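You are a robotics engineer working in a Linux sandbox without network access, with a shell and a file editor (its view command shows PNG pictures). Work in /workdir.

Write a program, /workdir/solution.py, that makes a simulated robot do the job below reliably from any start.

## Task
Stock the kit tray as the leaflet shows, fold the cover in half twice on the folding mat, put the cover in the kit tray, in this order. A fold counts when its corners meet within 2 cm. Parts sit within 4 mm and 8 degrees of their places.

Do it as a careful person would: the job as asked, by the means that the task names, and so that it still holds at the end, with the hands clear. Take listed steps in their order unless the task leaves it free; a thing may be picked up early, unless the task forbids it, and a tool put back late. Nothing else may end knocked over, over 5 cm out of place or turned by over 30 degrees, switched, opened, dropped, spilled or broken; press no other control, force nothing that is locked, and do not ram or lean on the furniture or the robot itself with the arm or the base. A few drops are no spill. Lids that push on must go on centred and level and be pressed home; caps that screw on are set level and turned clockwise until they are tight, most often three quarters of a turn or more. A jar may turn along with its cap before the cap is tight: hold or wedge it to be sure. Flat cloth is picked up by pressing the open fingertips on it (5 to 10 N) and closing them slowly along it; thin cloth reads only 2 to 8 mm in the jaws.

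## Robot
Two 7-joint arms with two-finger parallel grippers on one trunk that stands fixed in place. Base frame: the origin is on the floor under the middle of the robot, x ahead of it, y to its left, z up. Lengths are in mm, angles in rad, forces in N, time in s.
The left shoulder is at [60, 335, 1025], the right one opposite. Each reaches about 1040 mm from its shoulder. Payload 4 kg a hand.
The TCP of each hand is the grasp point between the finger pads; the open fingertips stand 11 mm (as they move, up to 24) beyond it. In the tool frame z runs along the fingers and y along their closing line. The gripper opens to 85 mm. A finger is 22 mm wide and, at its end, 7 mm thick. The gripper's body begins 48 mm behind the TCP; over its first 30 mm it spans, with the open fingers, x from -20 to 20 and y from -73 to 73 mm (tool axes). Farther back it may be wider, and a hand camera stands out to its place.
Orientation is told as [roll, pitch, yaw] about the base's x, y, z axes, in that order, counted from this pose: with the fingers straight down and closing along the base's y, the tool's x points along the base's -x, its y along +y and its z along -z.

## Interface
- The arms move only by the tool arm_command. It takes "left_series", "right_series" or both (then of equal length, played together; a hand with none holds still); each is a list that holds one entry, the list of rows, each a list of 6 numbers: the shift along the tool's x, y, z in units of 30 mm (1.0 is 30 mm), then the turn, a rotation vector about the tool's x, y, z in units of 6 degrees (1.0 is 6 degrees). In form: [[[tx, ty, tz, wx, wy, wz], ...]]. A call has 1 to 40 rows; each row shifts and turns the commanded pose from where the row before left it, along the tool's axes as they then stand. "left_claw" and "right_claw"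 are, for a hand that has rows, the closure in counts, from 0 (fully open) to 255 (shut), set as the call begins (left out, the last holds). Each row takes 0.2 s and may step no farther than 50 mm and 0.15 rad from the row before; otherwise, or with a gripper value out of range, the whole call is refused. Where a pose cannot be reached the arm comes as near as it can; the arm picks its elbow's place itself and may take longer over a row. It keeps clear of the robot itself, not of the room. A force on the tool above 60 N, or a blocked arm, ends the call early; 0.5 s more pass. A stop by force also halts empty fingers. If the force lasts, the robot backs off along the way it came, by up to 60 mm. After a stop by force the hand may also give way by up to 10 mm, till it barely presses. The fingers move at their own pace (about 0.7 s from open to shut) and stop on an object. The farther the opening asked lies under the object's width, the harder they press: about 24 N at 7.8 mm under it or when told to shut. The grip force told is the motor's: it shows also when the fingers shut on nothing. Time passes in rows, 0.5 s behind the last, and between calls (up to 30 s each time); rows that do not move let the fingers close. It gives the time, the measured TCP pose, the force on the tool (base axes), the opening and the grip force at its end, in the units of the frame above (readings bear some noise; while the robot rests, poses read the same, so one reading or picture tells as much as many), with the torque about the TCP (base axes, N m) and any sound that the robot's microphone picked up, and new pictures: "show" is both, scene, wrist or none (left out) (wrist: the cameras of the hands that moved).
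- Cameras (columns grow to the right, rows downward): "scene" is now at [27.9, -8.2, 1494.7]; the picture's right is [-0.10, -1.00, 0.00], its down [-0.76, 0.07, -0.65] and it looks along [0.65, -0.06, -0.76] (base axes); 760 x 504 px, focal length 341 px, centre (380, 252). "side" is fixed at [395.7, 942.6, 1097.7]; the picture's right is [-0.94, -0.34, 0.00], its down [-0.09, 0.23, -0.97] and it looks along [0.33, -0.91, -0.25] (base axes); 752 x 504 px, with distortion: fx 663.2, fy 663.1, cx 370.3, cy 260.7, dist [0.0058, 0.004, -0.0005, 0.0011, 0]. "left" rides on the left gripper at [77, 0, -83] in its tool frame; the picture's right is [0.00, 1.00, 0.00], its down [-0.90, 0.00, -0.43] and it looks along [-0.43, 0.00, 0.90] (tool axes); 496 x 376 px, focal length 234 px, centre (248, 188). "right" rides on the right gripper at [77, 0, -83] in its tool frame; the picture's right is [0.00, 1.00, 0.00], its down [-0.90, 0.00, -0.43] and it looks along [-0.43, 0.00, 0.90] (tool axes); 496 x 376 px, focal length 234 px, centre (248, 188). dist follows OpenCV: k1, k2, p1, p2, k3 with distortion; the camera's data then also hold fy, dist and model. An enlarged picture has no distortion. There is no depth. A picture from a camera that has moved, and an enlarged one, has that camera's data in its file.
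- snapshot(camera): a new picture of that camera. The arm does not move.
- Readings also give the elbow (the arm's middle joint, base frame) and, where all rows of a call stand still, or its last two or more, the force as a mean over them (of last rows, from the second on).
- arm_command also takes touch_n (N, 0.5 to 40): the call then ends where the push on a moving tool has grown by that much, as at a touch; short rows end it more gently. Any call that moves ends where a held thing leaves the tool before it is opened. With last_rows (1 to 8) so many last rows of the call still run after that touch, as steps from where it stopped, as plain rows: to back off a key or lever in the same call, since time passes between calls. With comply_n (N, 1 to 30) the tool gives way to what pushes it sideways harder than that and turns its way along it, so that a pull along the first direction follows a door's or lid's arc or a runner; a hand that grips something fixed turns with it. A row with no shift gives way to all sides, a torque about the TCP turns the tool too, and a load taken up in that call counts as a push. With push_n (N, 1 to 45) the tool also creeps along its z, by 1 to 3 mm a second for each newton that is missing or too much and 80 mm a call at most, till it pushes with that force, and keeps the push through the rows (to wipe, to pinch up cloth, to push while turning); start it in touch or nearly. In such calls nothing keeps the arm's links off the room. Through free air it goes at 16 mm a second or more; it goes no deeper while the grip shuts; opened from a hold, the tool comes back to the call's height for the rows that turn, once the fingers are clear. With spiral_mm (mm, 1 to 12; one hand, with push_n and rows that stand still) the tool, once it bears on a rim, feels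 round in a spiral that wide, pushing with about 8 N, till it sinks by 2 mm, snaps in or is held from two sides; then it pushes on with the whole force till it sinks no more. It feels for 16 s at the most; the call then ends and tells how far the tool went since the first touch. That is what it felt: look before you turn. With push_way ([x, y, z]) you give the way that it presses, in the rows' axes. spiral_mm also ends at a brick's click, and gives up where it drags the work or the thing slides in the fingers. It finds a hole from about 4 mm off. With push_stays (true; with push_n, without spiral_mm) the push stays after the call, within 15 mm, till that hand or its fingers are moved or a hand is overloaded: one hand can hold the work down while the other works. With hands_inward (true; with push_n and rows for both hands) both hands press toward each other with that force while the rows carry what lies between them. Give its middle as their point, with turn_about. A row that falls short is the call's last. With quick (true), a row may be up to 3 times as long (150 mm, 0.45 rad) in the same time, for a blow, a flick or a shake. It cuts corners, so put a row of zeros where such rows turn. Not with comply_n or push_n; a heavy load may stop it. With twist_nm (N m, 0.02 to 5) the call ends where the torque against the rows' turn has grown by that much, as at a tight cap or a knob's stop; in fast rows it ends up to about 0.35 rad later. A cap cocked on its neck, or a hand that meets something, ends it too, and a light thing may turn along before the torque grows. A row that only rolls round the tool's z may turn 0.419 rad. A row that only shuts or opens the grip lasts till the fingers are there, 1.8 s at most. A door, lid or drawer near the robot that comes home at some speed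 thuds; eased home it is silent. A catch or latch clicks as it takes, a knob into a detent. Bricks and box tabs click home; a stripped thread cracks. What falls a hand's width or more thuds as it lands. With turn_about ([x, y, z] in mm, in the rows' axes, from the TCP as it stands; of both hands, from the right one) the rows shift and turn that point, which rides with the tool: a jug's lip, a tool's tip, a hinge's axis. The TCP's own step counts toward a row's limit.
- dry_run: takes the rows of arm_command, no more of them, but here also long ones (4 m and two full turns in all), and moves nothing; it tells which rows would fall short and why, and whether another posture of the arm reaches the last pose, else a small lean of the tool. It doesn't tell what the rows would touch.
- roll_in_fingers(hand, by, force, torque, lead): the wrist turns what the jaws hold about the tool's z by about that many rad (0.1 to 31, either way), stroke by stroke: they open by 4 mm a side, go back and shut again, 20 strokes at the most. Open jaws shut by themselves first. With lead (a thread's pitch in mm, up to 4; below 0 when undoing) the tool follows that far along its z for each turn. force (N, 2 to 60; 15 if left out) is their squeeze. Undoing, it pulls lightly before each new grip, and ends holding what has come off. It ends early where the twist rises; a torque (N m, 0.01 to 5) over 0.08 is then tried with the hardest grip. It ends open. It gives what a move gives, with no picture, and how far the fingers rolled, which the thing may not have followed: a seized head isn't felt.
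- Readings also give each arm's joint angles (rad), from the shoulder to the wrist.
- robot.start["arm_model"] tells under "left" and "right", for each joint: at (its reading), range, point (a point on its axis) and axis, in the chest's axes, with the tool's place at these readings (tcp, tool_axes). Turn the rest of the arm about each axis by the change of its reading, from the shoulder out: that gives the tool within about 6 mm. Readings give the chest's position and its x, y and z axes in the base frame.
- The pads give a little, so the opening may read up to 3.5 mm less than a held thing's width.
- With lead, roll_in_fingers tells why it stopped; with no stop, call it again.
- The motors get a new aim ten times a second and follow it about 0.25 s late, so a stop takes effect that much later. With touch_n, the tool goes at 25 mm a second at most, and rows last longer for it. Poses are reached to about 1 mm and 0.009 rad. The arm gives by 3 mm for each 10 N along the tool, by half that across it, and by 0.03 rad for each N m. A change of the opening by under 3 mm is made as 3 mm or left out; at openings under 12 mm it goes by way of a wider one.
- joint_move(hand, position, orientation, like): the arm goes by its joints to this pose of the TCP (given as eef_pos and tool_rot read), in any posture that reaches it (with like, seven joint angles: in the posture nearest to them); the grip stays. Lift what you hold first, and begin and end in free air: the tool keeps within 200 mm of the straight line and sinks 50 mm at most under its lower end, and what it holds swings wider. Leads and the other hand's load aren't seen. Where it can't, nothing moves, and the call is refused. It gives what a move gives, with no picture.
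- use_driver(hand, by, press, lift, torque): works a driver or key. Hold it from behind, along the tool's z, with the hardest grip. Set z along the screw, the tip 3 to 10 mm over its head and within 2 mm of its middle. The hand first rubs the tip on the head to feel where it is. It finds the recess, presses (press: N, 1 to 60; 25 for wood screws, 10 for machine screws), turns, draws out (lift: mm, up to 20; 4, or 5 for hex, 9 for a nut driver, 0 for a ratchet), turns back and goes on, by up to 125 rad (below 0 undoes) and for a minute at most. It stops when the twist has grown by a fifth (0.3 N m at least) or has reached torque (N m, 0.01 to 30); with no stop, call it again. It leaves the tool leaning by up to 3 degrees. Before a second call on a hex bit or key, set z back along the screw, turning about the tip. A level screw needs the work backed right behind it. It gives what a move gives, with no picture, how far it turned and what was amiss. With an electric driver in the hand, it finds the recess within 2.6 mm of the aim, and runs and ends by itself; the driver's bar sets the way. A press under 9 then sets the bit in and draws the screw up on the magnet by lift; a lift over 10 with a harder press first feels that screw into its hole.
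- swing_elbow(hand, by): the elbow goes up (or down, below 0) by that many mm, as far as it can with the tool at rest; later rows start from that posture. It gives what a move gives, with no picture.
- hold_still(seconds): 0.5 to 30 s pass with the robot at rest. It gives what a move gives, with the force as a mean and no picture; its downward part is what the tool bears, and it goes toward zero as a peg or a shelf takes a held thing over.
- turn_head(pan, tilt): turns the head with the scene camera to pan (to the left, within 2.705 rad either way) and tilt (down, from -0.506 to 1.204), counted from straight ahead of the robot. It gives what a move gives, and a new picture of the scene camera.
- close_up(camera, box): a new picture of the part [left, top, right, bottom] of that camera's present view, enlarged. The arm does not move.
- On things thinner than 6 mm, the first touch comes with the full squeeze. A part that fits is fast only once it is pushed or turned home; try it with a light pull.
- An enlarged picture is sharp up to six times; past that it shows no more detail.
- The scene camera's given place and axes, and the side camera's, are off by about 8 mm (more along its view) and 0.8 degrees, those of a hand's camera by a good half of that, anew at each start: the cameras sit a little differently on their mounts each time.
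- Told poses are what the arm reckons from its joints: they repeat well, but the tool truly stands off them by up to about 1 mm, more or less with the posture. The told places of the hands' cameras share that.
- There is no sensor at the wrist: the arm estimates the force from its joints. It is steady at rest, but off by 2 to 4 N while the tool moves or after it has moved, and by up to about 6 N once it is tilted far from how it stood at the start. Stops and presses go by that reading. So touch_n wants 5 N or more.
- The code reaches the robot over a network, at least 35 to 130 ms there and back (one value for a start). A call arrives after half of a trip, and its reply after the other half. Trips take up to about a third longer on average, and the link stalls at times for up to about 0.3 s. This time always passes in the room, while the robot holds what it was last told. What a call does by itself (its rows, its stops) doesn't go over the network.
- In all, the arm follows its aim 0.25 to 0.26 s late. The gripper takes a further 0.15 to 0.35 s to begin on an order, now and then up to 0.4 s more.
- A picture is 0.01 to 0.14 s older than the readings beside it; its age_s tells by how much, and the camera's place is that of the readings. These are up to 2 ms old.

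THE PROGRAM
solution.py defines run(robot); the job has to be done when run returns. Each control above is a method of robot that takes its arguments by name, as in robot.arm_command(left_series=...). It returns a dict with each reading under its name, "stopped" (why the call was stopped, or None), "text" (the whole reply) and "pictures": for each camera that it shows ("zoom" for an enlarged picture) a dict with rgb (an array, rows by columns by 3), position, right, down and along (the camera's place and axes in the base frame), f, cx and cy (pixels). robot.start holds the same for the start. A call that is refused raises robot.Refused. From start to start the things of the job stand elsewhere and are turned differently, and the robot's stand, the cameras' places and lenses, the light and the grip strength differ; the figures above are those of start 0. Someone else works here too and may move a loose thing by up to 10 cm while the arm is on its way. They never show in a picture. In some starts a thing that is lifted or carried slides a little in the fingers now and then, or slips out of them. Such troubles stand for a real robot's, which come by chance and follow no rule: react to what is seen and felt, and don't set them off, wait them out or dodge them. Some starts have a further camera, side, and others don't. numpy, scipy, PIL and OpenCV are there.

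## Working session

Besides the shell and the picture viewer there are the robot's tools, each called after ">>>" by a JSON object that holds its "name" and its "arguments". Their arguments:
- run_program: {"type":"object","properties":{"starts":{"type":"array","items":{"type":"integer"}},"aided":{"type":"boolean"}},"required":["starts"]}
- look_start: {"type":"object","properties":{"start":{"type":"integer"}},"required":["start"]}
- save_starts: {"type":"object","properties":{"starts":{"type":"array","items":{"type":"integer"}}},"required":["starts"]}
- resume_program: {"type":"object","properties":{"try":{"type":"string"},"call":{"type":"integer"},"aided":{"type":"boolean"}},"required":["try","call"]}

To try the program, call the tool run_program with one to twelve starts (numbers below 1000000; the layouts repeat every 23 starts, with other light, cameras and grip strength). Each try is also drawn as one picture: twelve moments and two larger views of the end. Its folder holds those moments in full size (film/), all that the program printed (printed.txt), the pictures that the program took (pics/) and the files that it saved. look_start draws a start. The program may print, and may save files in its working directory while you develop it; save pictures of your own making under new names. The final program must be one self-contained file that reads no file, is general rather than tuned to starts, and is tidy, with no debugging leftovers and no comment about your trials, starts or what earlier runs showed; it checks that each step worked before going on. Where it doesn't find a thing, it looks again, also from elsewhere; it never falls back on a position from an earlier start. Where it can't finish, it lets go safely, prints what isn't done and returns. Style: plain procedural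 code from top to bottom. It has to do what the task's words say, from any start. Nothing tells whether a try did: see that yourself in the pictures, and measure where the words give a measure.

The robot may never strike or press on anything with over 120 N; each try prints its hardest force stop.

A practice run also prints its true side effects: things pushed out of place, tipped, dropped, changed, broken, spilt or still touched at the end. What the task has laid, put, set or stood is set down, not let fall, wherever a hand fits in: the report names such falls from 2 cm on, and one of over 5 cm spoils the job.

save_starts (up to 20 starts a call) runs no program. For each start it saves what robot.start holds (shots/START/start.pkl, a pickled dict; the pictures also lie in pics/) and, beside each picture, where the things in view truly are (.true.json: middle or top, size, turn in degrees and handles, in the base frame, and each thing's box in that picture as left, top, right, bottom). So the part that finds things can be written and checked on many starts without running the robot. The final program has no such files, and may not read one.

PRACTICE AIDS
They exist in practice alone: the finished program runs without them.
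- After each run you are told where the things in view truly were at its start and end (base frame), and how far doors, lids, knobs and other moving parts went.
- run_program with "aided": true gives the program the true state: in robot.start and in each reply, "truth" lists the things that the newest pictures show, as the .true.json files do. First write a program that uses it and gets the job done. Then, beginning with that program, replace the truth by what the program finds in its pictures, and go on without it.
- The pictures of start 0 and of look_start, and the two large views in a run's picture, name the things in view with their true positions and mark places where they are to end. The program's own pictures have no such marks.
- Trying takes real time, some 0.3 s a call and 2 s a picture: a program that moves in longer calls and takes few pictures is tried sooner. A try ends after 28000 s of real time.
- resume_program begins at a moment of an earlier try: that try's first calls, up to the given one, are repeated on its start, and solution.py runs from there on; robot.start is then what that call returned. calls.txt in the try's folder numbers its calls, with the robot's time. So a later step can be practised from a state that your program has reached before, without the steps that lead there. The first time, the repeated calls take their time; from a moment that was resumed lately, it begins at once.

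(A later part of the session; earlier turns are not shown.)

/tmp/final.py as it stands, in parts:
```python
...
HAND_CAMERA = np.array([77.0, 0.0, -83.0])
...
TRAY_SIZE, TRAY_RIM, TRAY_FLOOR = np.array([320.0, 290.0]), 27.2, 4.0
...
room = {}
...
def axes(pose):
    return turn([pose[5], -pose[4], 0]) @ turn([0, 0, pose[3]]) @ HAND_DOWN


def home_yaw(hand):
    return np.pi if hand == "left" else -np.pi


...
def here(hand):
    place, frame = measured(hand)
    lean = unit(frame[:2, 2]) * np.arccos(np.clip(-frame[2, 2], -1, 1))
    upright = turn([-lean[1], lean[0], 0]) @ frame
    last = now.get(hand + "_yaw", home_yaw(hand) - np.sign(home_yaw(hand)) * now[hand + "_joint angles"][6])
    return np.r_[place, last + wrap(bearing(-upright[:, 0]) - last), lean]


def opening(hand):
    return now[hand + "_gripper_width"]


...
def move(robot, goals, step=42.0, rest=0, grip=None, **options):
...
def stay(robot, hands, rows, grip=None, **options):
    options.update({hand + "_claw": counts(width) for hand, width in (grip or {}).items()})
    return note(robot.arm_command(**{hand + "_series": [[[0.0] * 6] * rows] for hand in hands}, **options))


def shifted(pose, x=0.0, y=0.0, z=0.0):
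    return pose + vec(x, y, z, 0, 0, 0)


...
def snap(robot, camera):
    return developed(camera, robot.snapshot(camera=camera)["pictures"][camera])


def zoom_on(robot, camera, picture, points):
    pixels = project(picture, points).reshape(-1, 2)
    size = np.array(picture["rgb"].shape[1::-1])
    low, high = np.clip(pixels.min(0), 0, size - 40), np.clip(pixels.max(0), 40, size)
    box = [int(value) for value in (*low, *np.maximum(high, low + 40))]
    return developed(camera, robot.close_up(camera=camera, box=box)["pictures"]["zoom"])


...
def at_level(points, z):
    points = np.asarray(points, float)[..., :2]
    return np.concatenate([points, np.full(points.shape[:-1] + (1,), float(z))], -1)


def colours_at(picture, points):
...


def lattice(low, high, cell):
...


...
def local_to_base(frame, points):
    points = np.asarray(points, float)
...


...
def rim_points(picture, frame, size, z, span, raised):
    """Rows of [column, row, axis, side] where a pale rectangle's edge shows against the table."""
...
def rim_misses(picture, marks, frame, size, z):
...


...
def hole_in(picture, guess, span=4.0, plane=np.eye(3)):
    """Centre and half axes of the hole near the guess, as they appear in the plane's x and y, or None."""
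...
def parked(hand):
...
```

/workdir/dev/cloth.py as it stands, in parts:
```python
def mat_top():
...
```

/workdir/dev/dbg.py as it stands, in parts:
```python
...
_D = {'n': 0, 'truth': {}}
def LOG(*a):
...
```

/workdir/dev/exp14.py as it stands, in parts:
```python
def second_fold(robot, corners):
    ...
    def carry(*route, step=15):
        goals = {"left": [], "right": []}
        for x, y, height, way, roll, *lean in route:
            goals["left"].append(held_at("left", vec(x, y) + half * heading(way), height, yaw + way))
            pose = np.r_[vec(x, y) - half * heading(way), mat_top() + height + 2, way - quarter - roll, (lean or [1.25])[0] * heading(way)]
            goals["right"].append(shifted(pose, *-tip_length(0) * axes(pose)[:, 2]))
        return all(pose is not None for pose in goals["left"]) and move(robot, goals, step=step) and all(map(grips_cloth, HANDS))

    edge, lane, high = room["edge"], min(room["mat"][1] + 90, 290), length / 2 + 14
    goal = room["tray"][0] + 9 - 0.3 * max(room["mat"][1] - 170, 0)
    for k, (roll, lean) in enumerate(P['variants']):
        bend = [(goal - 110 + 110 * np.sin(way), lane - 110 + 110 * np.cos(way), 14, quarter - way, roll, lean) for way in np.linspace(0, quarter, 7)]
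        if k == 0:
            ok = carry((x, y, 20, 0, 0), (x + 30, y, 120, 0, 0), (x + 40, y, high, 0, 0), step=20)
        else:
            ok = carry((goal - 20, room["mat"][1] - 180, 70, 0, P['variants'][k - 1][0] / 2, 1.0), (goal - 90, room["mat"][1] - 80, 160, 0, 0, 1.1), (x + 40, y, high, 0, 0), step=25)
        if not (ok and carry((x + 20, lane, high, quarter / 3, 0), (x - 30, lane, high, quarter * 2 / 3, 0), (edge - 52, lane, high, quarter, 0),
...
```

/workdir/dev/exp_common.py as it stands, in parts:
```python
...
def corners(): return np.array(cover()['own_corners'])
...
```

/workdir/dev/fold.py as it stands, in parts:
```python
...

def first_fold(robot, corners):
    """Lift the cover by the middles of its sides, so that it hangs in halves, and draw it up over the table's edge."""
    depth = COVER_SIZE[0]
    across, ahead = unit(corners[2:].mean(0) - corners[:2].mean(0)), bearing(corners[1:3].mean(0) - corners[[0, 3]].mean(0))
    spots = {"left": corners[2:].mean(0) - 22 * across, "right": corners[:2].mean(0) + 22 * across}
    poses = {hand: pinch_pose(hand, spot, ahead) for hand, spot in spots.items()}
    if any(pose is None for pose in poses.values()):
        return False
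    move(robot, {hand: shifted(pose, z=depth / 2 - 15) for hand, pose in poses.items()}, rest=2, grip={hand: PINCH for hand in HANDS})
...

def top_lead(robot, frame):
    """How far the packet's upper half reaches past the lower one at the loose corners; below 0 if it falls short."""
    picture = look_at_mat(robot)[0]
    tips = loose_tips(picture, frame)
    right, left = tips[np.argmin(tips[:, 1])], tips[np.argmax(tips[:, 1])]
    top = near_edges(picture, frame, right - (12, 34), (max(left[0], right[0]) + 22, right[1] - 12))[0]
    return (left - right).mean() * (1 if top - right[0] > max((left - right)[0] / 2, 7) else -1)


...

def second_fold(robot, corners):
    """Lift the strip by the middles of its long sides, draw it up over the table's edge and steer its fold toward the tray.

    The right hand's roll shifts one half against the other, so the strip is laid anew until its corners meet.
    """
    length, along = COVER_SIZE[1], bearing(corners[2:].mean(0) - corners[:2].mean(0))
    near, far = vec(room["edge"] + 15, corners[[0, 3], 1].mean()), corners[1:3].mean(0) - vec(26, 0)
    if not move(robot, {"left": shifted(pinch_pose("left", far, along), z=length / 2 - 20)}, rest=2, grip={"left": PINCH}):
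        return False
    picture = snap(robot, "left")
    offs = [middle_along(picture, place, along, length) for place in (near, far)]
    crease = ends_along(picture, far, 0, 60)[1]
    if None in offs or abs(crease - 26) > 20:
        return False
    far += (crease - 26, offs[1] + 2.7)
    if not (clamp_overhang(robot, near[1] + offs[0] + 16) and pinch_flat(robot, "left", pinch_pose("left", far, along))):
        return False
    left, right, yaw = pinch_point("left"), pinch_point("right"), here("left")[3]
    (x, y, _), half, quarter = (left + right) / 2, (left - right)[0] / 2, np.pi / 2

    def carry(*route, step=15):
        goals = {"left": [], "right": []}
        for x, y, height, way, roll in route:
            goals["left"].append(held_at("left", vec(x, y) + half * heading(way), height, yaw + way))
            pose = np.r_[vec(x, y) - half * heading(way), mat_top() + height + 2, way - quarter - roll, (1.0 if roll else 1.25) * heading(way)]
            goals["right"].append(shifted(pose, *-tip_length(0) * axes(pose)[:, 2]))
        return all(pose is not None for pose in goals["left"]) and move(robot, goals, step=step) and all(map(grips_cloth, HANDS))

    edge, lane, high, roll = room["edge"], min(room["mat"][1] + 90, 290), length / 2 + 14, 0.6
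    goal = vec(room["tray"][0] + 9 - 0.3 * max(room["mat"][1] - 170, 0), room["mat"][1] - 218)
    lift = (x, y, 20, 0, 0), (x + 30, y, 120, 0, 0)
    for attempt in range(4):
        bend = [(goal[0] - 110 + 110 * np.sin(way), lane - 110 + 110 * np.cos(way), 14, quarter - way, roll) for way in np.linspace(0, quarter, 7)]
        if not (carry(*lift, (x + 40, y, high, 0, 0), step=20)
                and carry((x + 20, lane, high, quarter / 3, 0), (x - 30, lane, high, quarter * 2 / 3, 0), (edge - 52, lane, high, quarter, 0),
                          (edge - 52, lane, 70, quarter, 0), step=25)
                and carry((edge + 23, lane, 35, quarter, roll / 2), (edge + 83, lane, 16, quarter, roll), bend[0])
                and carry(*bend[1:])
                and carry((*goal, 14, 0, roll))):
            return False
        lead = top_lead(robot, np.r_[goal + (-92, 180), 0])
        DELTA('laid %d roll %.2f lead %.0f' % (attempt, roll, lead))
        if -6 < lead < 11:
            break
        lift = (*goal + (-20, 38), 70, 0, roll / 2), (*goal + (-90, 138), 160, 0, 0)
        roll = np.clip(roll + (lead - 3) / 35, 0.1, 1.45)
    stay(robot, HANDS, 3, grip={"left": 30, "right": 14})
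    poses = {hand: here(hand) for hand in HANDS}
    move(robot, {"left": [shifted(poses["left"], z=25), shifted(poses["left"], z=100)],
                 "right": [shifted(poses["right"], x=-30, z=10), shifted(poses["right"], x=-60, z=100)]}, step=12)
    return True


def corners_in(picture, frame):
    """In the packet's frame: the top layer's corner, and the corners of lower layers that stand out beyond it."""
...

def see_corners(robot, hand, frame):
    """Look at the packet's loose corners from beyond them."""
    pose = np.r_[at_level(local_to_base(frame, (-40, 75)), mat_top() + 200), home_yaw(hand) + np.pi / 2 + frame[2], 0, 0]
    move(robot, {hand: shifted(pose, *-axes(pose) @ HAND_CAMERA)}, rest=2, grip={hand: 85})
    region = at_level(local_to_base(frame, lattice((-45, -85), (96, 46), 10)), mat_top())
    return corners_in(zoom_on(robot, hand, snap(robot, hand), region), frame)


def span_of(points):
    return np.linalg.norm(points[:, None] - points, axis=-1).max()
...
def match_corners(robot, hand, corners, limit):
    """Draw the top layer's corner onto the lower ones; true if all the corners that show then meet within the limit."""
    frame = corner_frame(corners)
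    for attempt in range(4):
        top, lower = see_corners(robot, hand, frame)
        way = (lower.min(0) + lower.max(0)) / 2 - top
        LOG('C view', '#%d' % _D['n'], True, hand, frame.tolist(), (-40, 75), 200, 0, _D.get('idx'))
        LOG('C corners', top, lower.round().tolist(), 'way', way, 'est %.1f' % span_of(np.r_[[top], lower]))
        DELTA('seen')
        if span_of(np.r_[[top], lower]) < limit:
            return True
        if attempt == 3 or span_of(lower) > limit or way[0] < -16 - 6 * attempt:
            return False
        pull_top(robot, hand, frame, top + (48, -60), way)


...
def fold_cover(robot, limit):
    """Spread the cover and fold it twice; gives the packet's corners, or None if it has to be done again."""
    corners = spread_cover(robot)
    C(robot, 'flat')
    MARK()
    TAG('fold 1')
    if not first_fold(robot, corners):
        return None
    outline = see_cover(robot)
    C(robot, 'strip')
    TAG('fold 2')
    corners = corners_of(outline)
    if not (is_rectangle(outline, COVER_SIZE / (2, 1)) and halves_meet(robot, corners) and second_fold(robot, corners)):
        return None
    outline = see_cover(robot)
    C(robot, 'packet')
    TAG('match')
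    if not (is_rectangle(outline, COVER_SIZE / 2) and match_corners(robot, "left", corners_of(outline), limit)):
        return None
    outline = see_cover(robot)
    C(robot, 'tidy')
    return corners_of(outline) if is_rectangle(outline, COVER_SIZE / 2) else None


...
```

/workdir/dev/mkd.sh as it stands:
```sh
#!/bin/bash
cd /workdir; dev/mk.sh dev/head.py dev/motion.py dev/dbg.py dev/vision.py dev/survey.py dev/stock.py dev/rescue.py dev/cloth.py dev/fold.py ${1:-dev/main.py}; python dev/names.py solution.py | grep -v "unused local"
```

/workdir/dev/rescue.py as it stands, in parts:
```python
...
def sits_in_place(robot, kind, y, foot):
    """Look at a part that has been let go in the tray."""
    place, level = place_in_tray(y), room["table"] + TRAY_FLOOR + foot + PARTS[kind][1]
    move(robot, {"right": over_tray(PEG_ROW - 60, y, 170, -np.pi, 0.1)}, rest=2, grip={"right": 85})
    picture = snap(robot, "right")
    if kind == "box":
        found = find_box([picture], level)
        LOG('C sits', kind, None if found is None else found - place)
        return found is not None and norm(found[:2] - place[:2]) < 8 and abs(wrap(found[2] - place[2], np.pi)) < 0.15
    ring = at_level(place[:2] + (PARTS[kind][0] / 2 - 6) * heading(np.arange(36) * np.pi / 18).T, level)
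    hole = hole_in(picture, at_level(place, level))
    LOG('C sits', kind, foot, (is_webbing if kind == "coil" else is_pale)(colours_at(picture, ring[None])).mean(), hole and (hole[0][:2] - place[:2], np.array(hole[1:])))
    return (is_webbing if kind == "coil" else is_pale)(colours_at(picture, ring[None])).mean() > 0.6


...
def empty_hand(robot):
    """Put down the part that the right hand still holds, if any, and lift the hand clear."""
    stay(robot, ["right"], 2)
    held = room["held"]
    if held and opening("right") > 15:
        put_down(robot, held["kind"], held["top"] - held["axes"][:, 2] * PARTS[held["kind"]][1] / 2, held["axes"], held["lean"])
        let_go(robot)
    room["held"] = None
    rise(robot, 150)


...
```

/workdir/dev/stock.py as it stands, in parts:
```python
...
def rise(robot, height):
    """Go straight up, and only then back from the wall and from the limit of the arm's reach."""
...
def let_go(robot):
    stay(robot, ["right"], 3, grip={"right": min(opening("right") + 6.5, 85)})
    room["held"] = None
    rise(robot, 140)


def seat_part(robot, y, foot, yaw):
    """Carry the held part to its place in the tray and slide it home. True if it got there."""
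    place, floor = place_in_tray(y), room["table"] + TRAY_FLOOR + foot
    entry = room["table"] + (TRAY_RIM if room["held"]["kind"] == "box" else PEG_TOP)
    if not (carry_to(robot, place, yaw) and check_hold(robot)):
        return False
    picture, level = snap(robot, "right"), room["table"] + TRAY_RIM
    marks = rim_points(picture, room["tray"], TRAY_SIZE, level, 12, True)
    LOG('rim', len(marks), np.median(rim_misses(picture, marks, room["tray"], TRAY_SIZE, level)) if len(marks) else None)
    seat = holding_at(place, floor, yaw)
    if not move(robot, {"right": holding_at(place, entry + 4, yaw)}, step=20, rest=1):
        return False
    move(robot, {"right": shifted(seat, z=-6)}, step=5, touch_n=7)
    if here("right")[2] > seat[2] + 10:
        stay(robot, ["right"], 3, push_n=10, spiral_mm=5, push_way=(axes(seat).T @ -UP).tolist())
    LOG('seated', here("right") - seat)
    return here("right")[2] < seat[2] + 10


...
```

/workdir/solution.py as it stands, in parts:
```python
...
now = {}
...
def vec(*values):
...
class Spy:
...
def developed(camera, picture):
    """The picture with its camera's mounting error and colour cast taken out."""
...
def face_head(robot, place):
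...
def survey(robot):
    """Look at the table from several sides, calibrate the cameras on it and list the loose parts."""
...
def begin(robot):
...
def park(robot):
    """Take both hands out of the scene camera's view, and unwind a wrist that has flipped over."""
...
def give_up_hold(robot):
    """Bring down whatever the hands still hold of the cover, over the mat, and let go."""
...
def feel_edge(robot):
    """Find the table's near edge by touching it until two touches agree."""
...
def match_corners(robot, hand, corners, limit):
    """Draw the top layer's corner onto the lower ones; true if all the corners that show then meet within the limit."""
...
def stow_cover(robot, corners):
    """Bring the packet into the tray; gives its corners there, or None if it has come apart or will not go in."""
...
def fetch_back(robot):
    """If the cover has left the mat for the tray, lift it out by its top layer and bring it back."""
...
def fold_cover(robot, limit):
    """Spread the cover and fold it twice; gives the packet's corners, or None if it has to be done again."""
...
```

View /tmp/a.png

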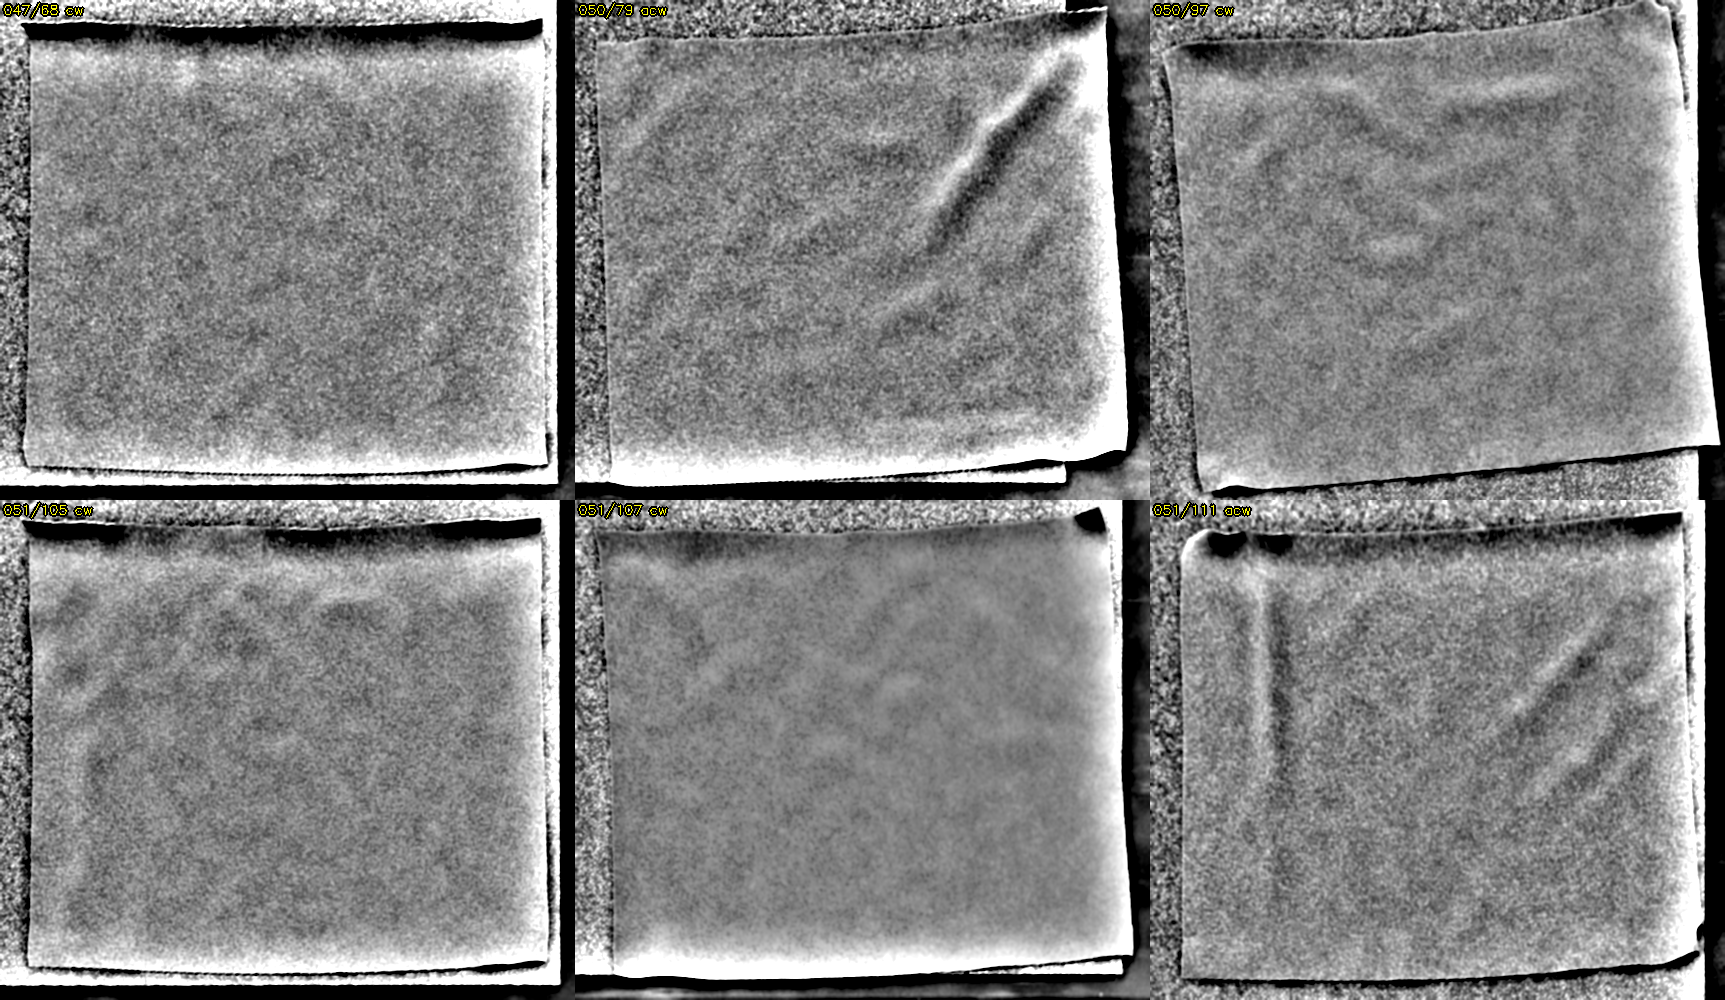

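```bash
cd /workdir/dev; cp fold.py fold_v14.py; cat exp14.py; cat mkd.sh; python - <<'EOF'
import re
s=open('fold.py').read()
s=s.replace('''def second_fold(robot, corners):''','''def second_fold(robot, corners, roll, offset):''')
s=s.replace("near[1] + offs[0] + 16)","near[1] + offs[0] + offset)")
s=s.replace('''    edge, lane, high, roll = room["edge"], min(room["mat"][1] + 90, 290), length / 2 + 14, 0.6''','''    edge, lane, high = room["edge"], min(room["mat"][1] + 90, 290), length / 2 + 14''')
s=s.replace("if -6 < lead < 11:","if -11 < lead < 12:")
s=s.replace("roll = np.clip(roll + (lead - 3) / 35, 0.1, 1.45)","roll = np.clip(roll + lead / 35, -0.15, 1.45)")
s=s.replace('''def see_corners(robot, hand, frame):
    """Look at the packet's loose corners from beyond them."""
    pose = np.r_[at_level(local_to_base(frame, (-40, 75)), mat_top() + 200), home_yaw(hand) + np.pi / 2 + frame[2], 0, 0]
    move(robot, {hand: shifted(pose, *-axes(pose) @ HAND_CAMERA)}, rest=2, grip={hand: 85})
    region = at_level(local_to_base(frame, lattice((-45, -85), (96, 46), 10)), mat_top())
    return corners_in(zoom_on(robot, hand, snap(robot, hand), region), frame)


''','')
s=s.replace('''def first_fold(''','''def look_from_beyond(robot, hand, frame):
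    """An enlarged picture of the cover's edge at the frame's origin, from the side to which the frame's y points."""
    pose = np.r_[at_level(local_to_base(frame, (-40, 75)), mat_top() + 200), home_yaw(hand) + np.pi / 2 + frame[2], 0, 0]
    move(robot, {hand: shifted(pose, *-axes(pose) @ HAND_CAMERA)}, rest=2, grip={hand: 85})
    region = at_level(local_to_base(frame, lattice((-45, -85), (96, 46), 10)), mat_top())
    return zoom_on(robot, hand, snap(robot, hand), region)


def first_fold(''')
s=s.replace("top, lower = see_corners(robot, hand, frame)","top, lower = corners_in(look_from_beyond(robot, hand, frame), frame)")
s=s.replace('''def top_lead(''','''def choose_grip(robot, corners):
    for hand, frame in (("left", np.r_[corners[3] + (20, 0), 0]), ("right", np.r_[corners[0] + (60, 0), -np.pi])):
        look_from_beyond(robot, hand, frame)
        LOG('C end view', '#%d' % _D['n'], hand, frame.tolist(), _D.get('idx'))
    move(robot, {"right": parked("right")})
    acw = (_D['idx'][1] - _D['idx'][0]) % 4 == 1
    grip = (1.45, -0.5) if acw else [(0.1, 23), (0.35, 16), (0.05, 28)][int(abs(corners[0, 1]) * 100) % 3]
    LOG('C grip', acw, grip)
    return grip


def top_lead(''')
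s=s.replace("and second_fold(robot, corners)):","and second_fold(robot, corners, *choose_grip(robot, corners))):")
open('fold.py','w').write(s)
s=open('stock.py').read()
s=s.replace('''    stay(robot, ["right"], 3, grip={"right": min(opening("right") + 6.5, 85)})
    room["held"] = None''','''    stay(robot, ["right"], 3, grip={"right": min(room["held"]["width"] + 8, 85)})
    room["held"] = None''')
s=s.replace('''    picture, level = snap(robot, "right"), room["table"] + TRAY_RIM
    marks = rim_points(picture, room["tray"], TRAY_SIZE, level, 12, True)
    LOG('rim', len(marks), np.median(rim_misses(picture, marks, room["tray"], TRAY_SIZE, level)) if len(marks) else None)
''','')
s=s.replace('''    if here("right")[2] > seat[2] + 10:
        stay(''','''    if opening("right") < room["held"]["width"] - 4:
        return True
    if here("right")[2] > seat[2] + 10:
        stay(''')
s=s.replace('''"""Carry the held part to its place in the tray and slide it home. True if it got there."""''','''"""Carry the held part to its place in the tray and slide it home. True if it got there, or slipped down there."""''')
open('stock.py','w').write(s)
s=open('rescue.py').read()
s=s.replace('''held["axes"], held["lean"])
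        let_go(robot)
    room["held"] = None
    rise(robot, 150)''','''held["axes"], held["lean"])
    if held:
        let_go(robot)
    rise(robot, 150)''')
s=s.replace('''    hole = hole_in(picture, at_level(place, level))
    LOG('C sits', kind, foot, (is_webbing if kind == "coil" else is_pale)(colours_at(picture, ring[None])).mean(), hole and (hole[0][:2] - place[:2], np.array(hole[1:])))
''','''    LOG('C sits', kind, foot, (is_webbing if kind == "coil" else is_pale)(colours_at(picture, ring[None])).mean())
''')
open('rescue.py','w').write(s)
EOF
grep -h "right_claw=255" ../runs/053_start13[3-6]/log.txt | grep -v push | awk '{print $(NF-1)}' | sort | uniq -c | sort -k2 | awk '{printf "%s:%s ", $2, $1}'
```

```text
def second_fold(robot, corners):
    """Lift the strip by the middles of its long sides, draw it up over the table's edge and steer its fold toward the tray."""
    length, along = COVER_SIZE[1], bearing(corners[2:].mean(0) - corners[:2].mean(0))
    near, far = vec(room["edge"] + 15, corners[[0, 3], 1].mean()), corners[1:3].mean(0) - vec(26, 0)
    if not move(robot, {"left": shifted(pinch_pose("left", far, along), z=length / 2 - 20)}, rest=2, grip={"left": PINCH}):
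        return False
    picture = snap(robot, "left")
    offs = [middle_along(picture, place, along, length) for place in (near, far)]
    crease = ends_along(picture, far, 0, 60)[1]
    if None in offs or abs(crease - 26) > 20:
        return False
    far += (crease - 26, offs[1] + 2.7)
    if not (clamp_overhang(robot, near[1] + offs[0] + P['off']) and pinch_flat(robot, "left", pinch_pose("left", far, along))):
        return False
    left, right, yaw = pinch_point("left"), pinch_point("right"), here("left")[3]
    (x, y, _), half, quarter = (left + right) / 2, (left - right)[0] / 2, np.pi / 2

    def carry(*route, step=15):
        goals = {"left": [], "right": []}
        for x, y, height, way, roll, *lean in route:
            goals["left"].append(held_at("left", vec(x, y) + half * heading(way), height, yaw + way))
            pose = np.r_[vec(x, y) - half * heading(way), mat_top() + height + 2, way - quarter - roll, (lean or [1.25])[0] * heading(way)]
            goals["right"].append(shifted(pose, *-tip_length(0) * axes(pose)[:, 2]))
        return all(pose is not None for pose in goals["left"]) and move(robot, goals, step=step) and all(map(grips_cloth, HANDS))

    edge, lane, high = room["edge"], min(room["mat"][1] + 90, 290), length / 2 + 14
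    goal = room["tray"][0] + 9 - 0.3 * max(room["mat"][1] - 170, 0)
    for k, (roll, lean) in enumerate(P['variants']):
        bend = [(goal - 110 + 110 * np.sin(way), lane - 110 + 110 * np.cos(way), 14, quarter - way, roll, lean) for way in np.linspace(0, quarter, 7)]
        if k == 0:
            ok = carry((x, y, 20, 0, 0), (x + 30, y, 120, 0, 0), (x + 40, y, high, 0, 0), step=20)
        else:
            ok = carry((goal - 20, room["mat"][1] - 180, 70, 0, P['variants'][k - 1][0] / 2, 1.0), (goal - 90, room["mat"][1] - 80, 160, 0, 0, 1.1), (x + 40, y, high, 0, 0), step=25)
        if not (ok and carry((x + 20, lane, high, quarter / 3, 0), (x - 30, lane, high, quarter * 2 / 3, 0), (edge - 52, lane, high, quarter, 0),
                      (edge - 52, lane, 70, quarter, 0), step=25)): return False
        DELTA('front')
        if not carry((edge + 23, lane, 35, quarter, roll / 2, lean), (edge + 83, lane, 16, quarter, roll, lean), bend[0]): return False
        DELTA('on')
        if not (carry(*bend[1:]) and carry((goal, room["mat"][1] - 218, 14, 0, roll, lean))): return False
        DELTA('laid %d off %g roll %g face %s' % (k, P['off'], roll, 'acw' if (_D['idx'][1] - _D['idx'][0]) % 4 == 1 else 'cw'))
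        C(robot, 'laid')
    stay(robot, HANDS, 3, grip={"left": 30, "right": 14})
    poses = {hand: here(hand) for hand in HANDS}
    move(robot, {"left": [shifted(poses["left"], z=25), shifted(poses["left"], z=100)],
                 "right": [shifted(poses["right"], x=-30, z=10), shifted(poses["right"], x=-60, z=100)]}, step=12)
    return True


def run(robot):
    robot = Spy(robot); begin(robot)
    seed = int(robot.start['pictures']['scene']['rgb'].astype(int).sum())
    rng = np.random.default_rng(seed)
    V = [(0, 1.0), (0.7, 1.0), (1.45, 1.25)]
    P.update(off=(-0.5, 9)[seed % 2], variants=[V[k] for k in rng.permutation(2)] + [V[2]] + [V[rng.integers(2)]], rounds=7, inset=55)
    survey(robot); room['parts'] = []
    try:
        park(robot); feel_edge(robot)
        room["scene"] = developed("scene", face_head(robot, room["mat"][:2] - vec(0, 100)))
        LOG('ROOM', {k: v for k, v in room.items() if k not in ('arm_model', 'scene')})
        corners = spread_cover(robot); C(robot, 'flat'); MARK(); TAG('fold 1')
        if not first_fold(robot, corners): return print('fold 1 failed')
        outline = see_cover(robot); C(robot, 'strip'); TAG('fold 2')
        if not second_fold(robot, corners_of(outline)): return print('fold 2 failed')
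        outline = see_cover(robot); C(robot, 'packet'); DELTA('packet')
        see_corners(robot, 'left', packet_frame(corners_of(outline)))
    except RuntimeError as e:
        print('not done', e)
#!/bin/bash
cd /workdir; dev/mk.sh dev/head.py dev/motion.py dev/dbg.py dev/vision.py dev/survey.py dev/stock.py dev/rescue.py dev/cloth.py dev/fold.py ${1:-dev/main.py}; python dev/names.py solution.py | grep -v "unused local"
w2.3:3 w2.4:2 w29.9:4 w30.0:2 w36.3:3 w36.7:1 w49.5:2 w50.3:1 w50.4:3 w50.7:1 w51.1:2 w51.5:4 w51.6:2 w51.7:1 w51.9:1 w69.9:2 w9.2:1 
```

```bash
cd /workdir/dev; sed -i 's/grip={"right": min(room\["held"\]\["width"\] + 8, 85)})/grip={"right": min(max(opening("right"), room["held"]["width"]) + 6.5, 85)})/' stock.py; grep -n "6.5" stock.py; cat > exp15.py <<'EOF'


class Timeout(Exception):
    pass


def TAG(*a):
    _D['tag'] = ' '.join(map(str, a)); LOG('==', *a)
    if a[0] == 'spread' and now['t'] > 620 - 80 * (a[1] == 0): raise Timeout


def run(robot):
    robot = Spy(robot); begin(robot)
    survey(robot); room['parts'] = []
    try:
        park(robot); feel_edge(robot)
        room["scene"] = developed("scene", face_head(robot, room["mat"][:2] - vec(0, 100)))
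        LOG('ROOM', {k: v for k, v in room.items() if k not in ('arm_model', 'scene')})
        for attempt in range(5):
            if attempt:
                if now['t'] > 520: break
                LOG('C again'); give_up_hold(robot); fetch_back(robot)
            corners = fold_cover(robot, 16)
            corners = None if corners is None else stow_cover(robot, corners)
            if corners is not None:
                LOG('C accepted', match_corners(robot, "right", corners, 14))
    except (RuntimeError, Timeout) as e:
        print('not done', e)
EOF
./mkd.sh dev/exp15.py; cd ..; python -c "import ast;ast.parse(open('solution.py').read())"
```

```text
204:    stay(robot, ["right"], 3, grip={"right": min(max(opening("right"), room["held"]["width"]) + 6.5, 85)})
unused globals ['P', '_pickle', '_time', 'pack_cover', 'run', 'stock_tray']
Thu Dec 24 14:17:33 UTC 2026
```

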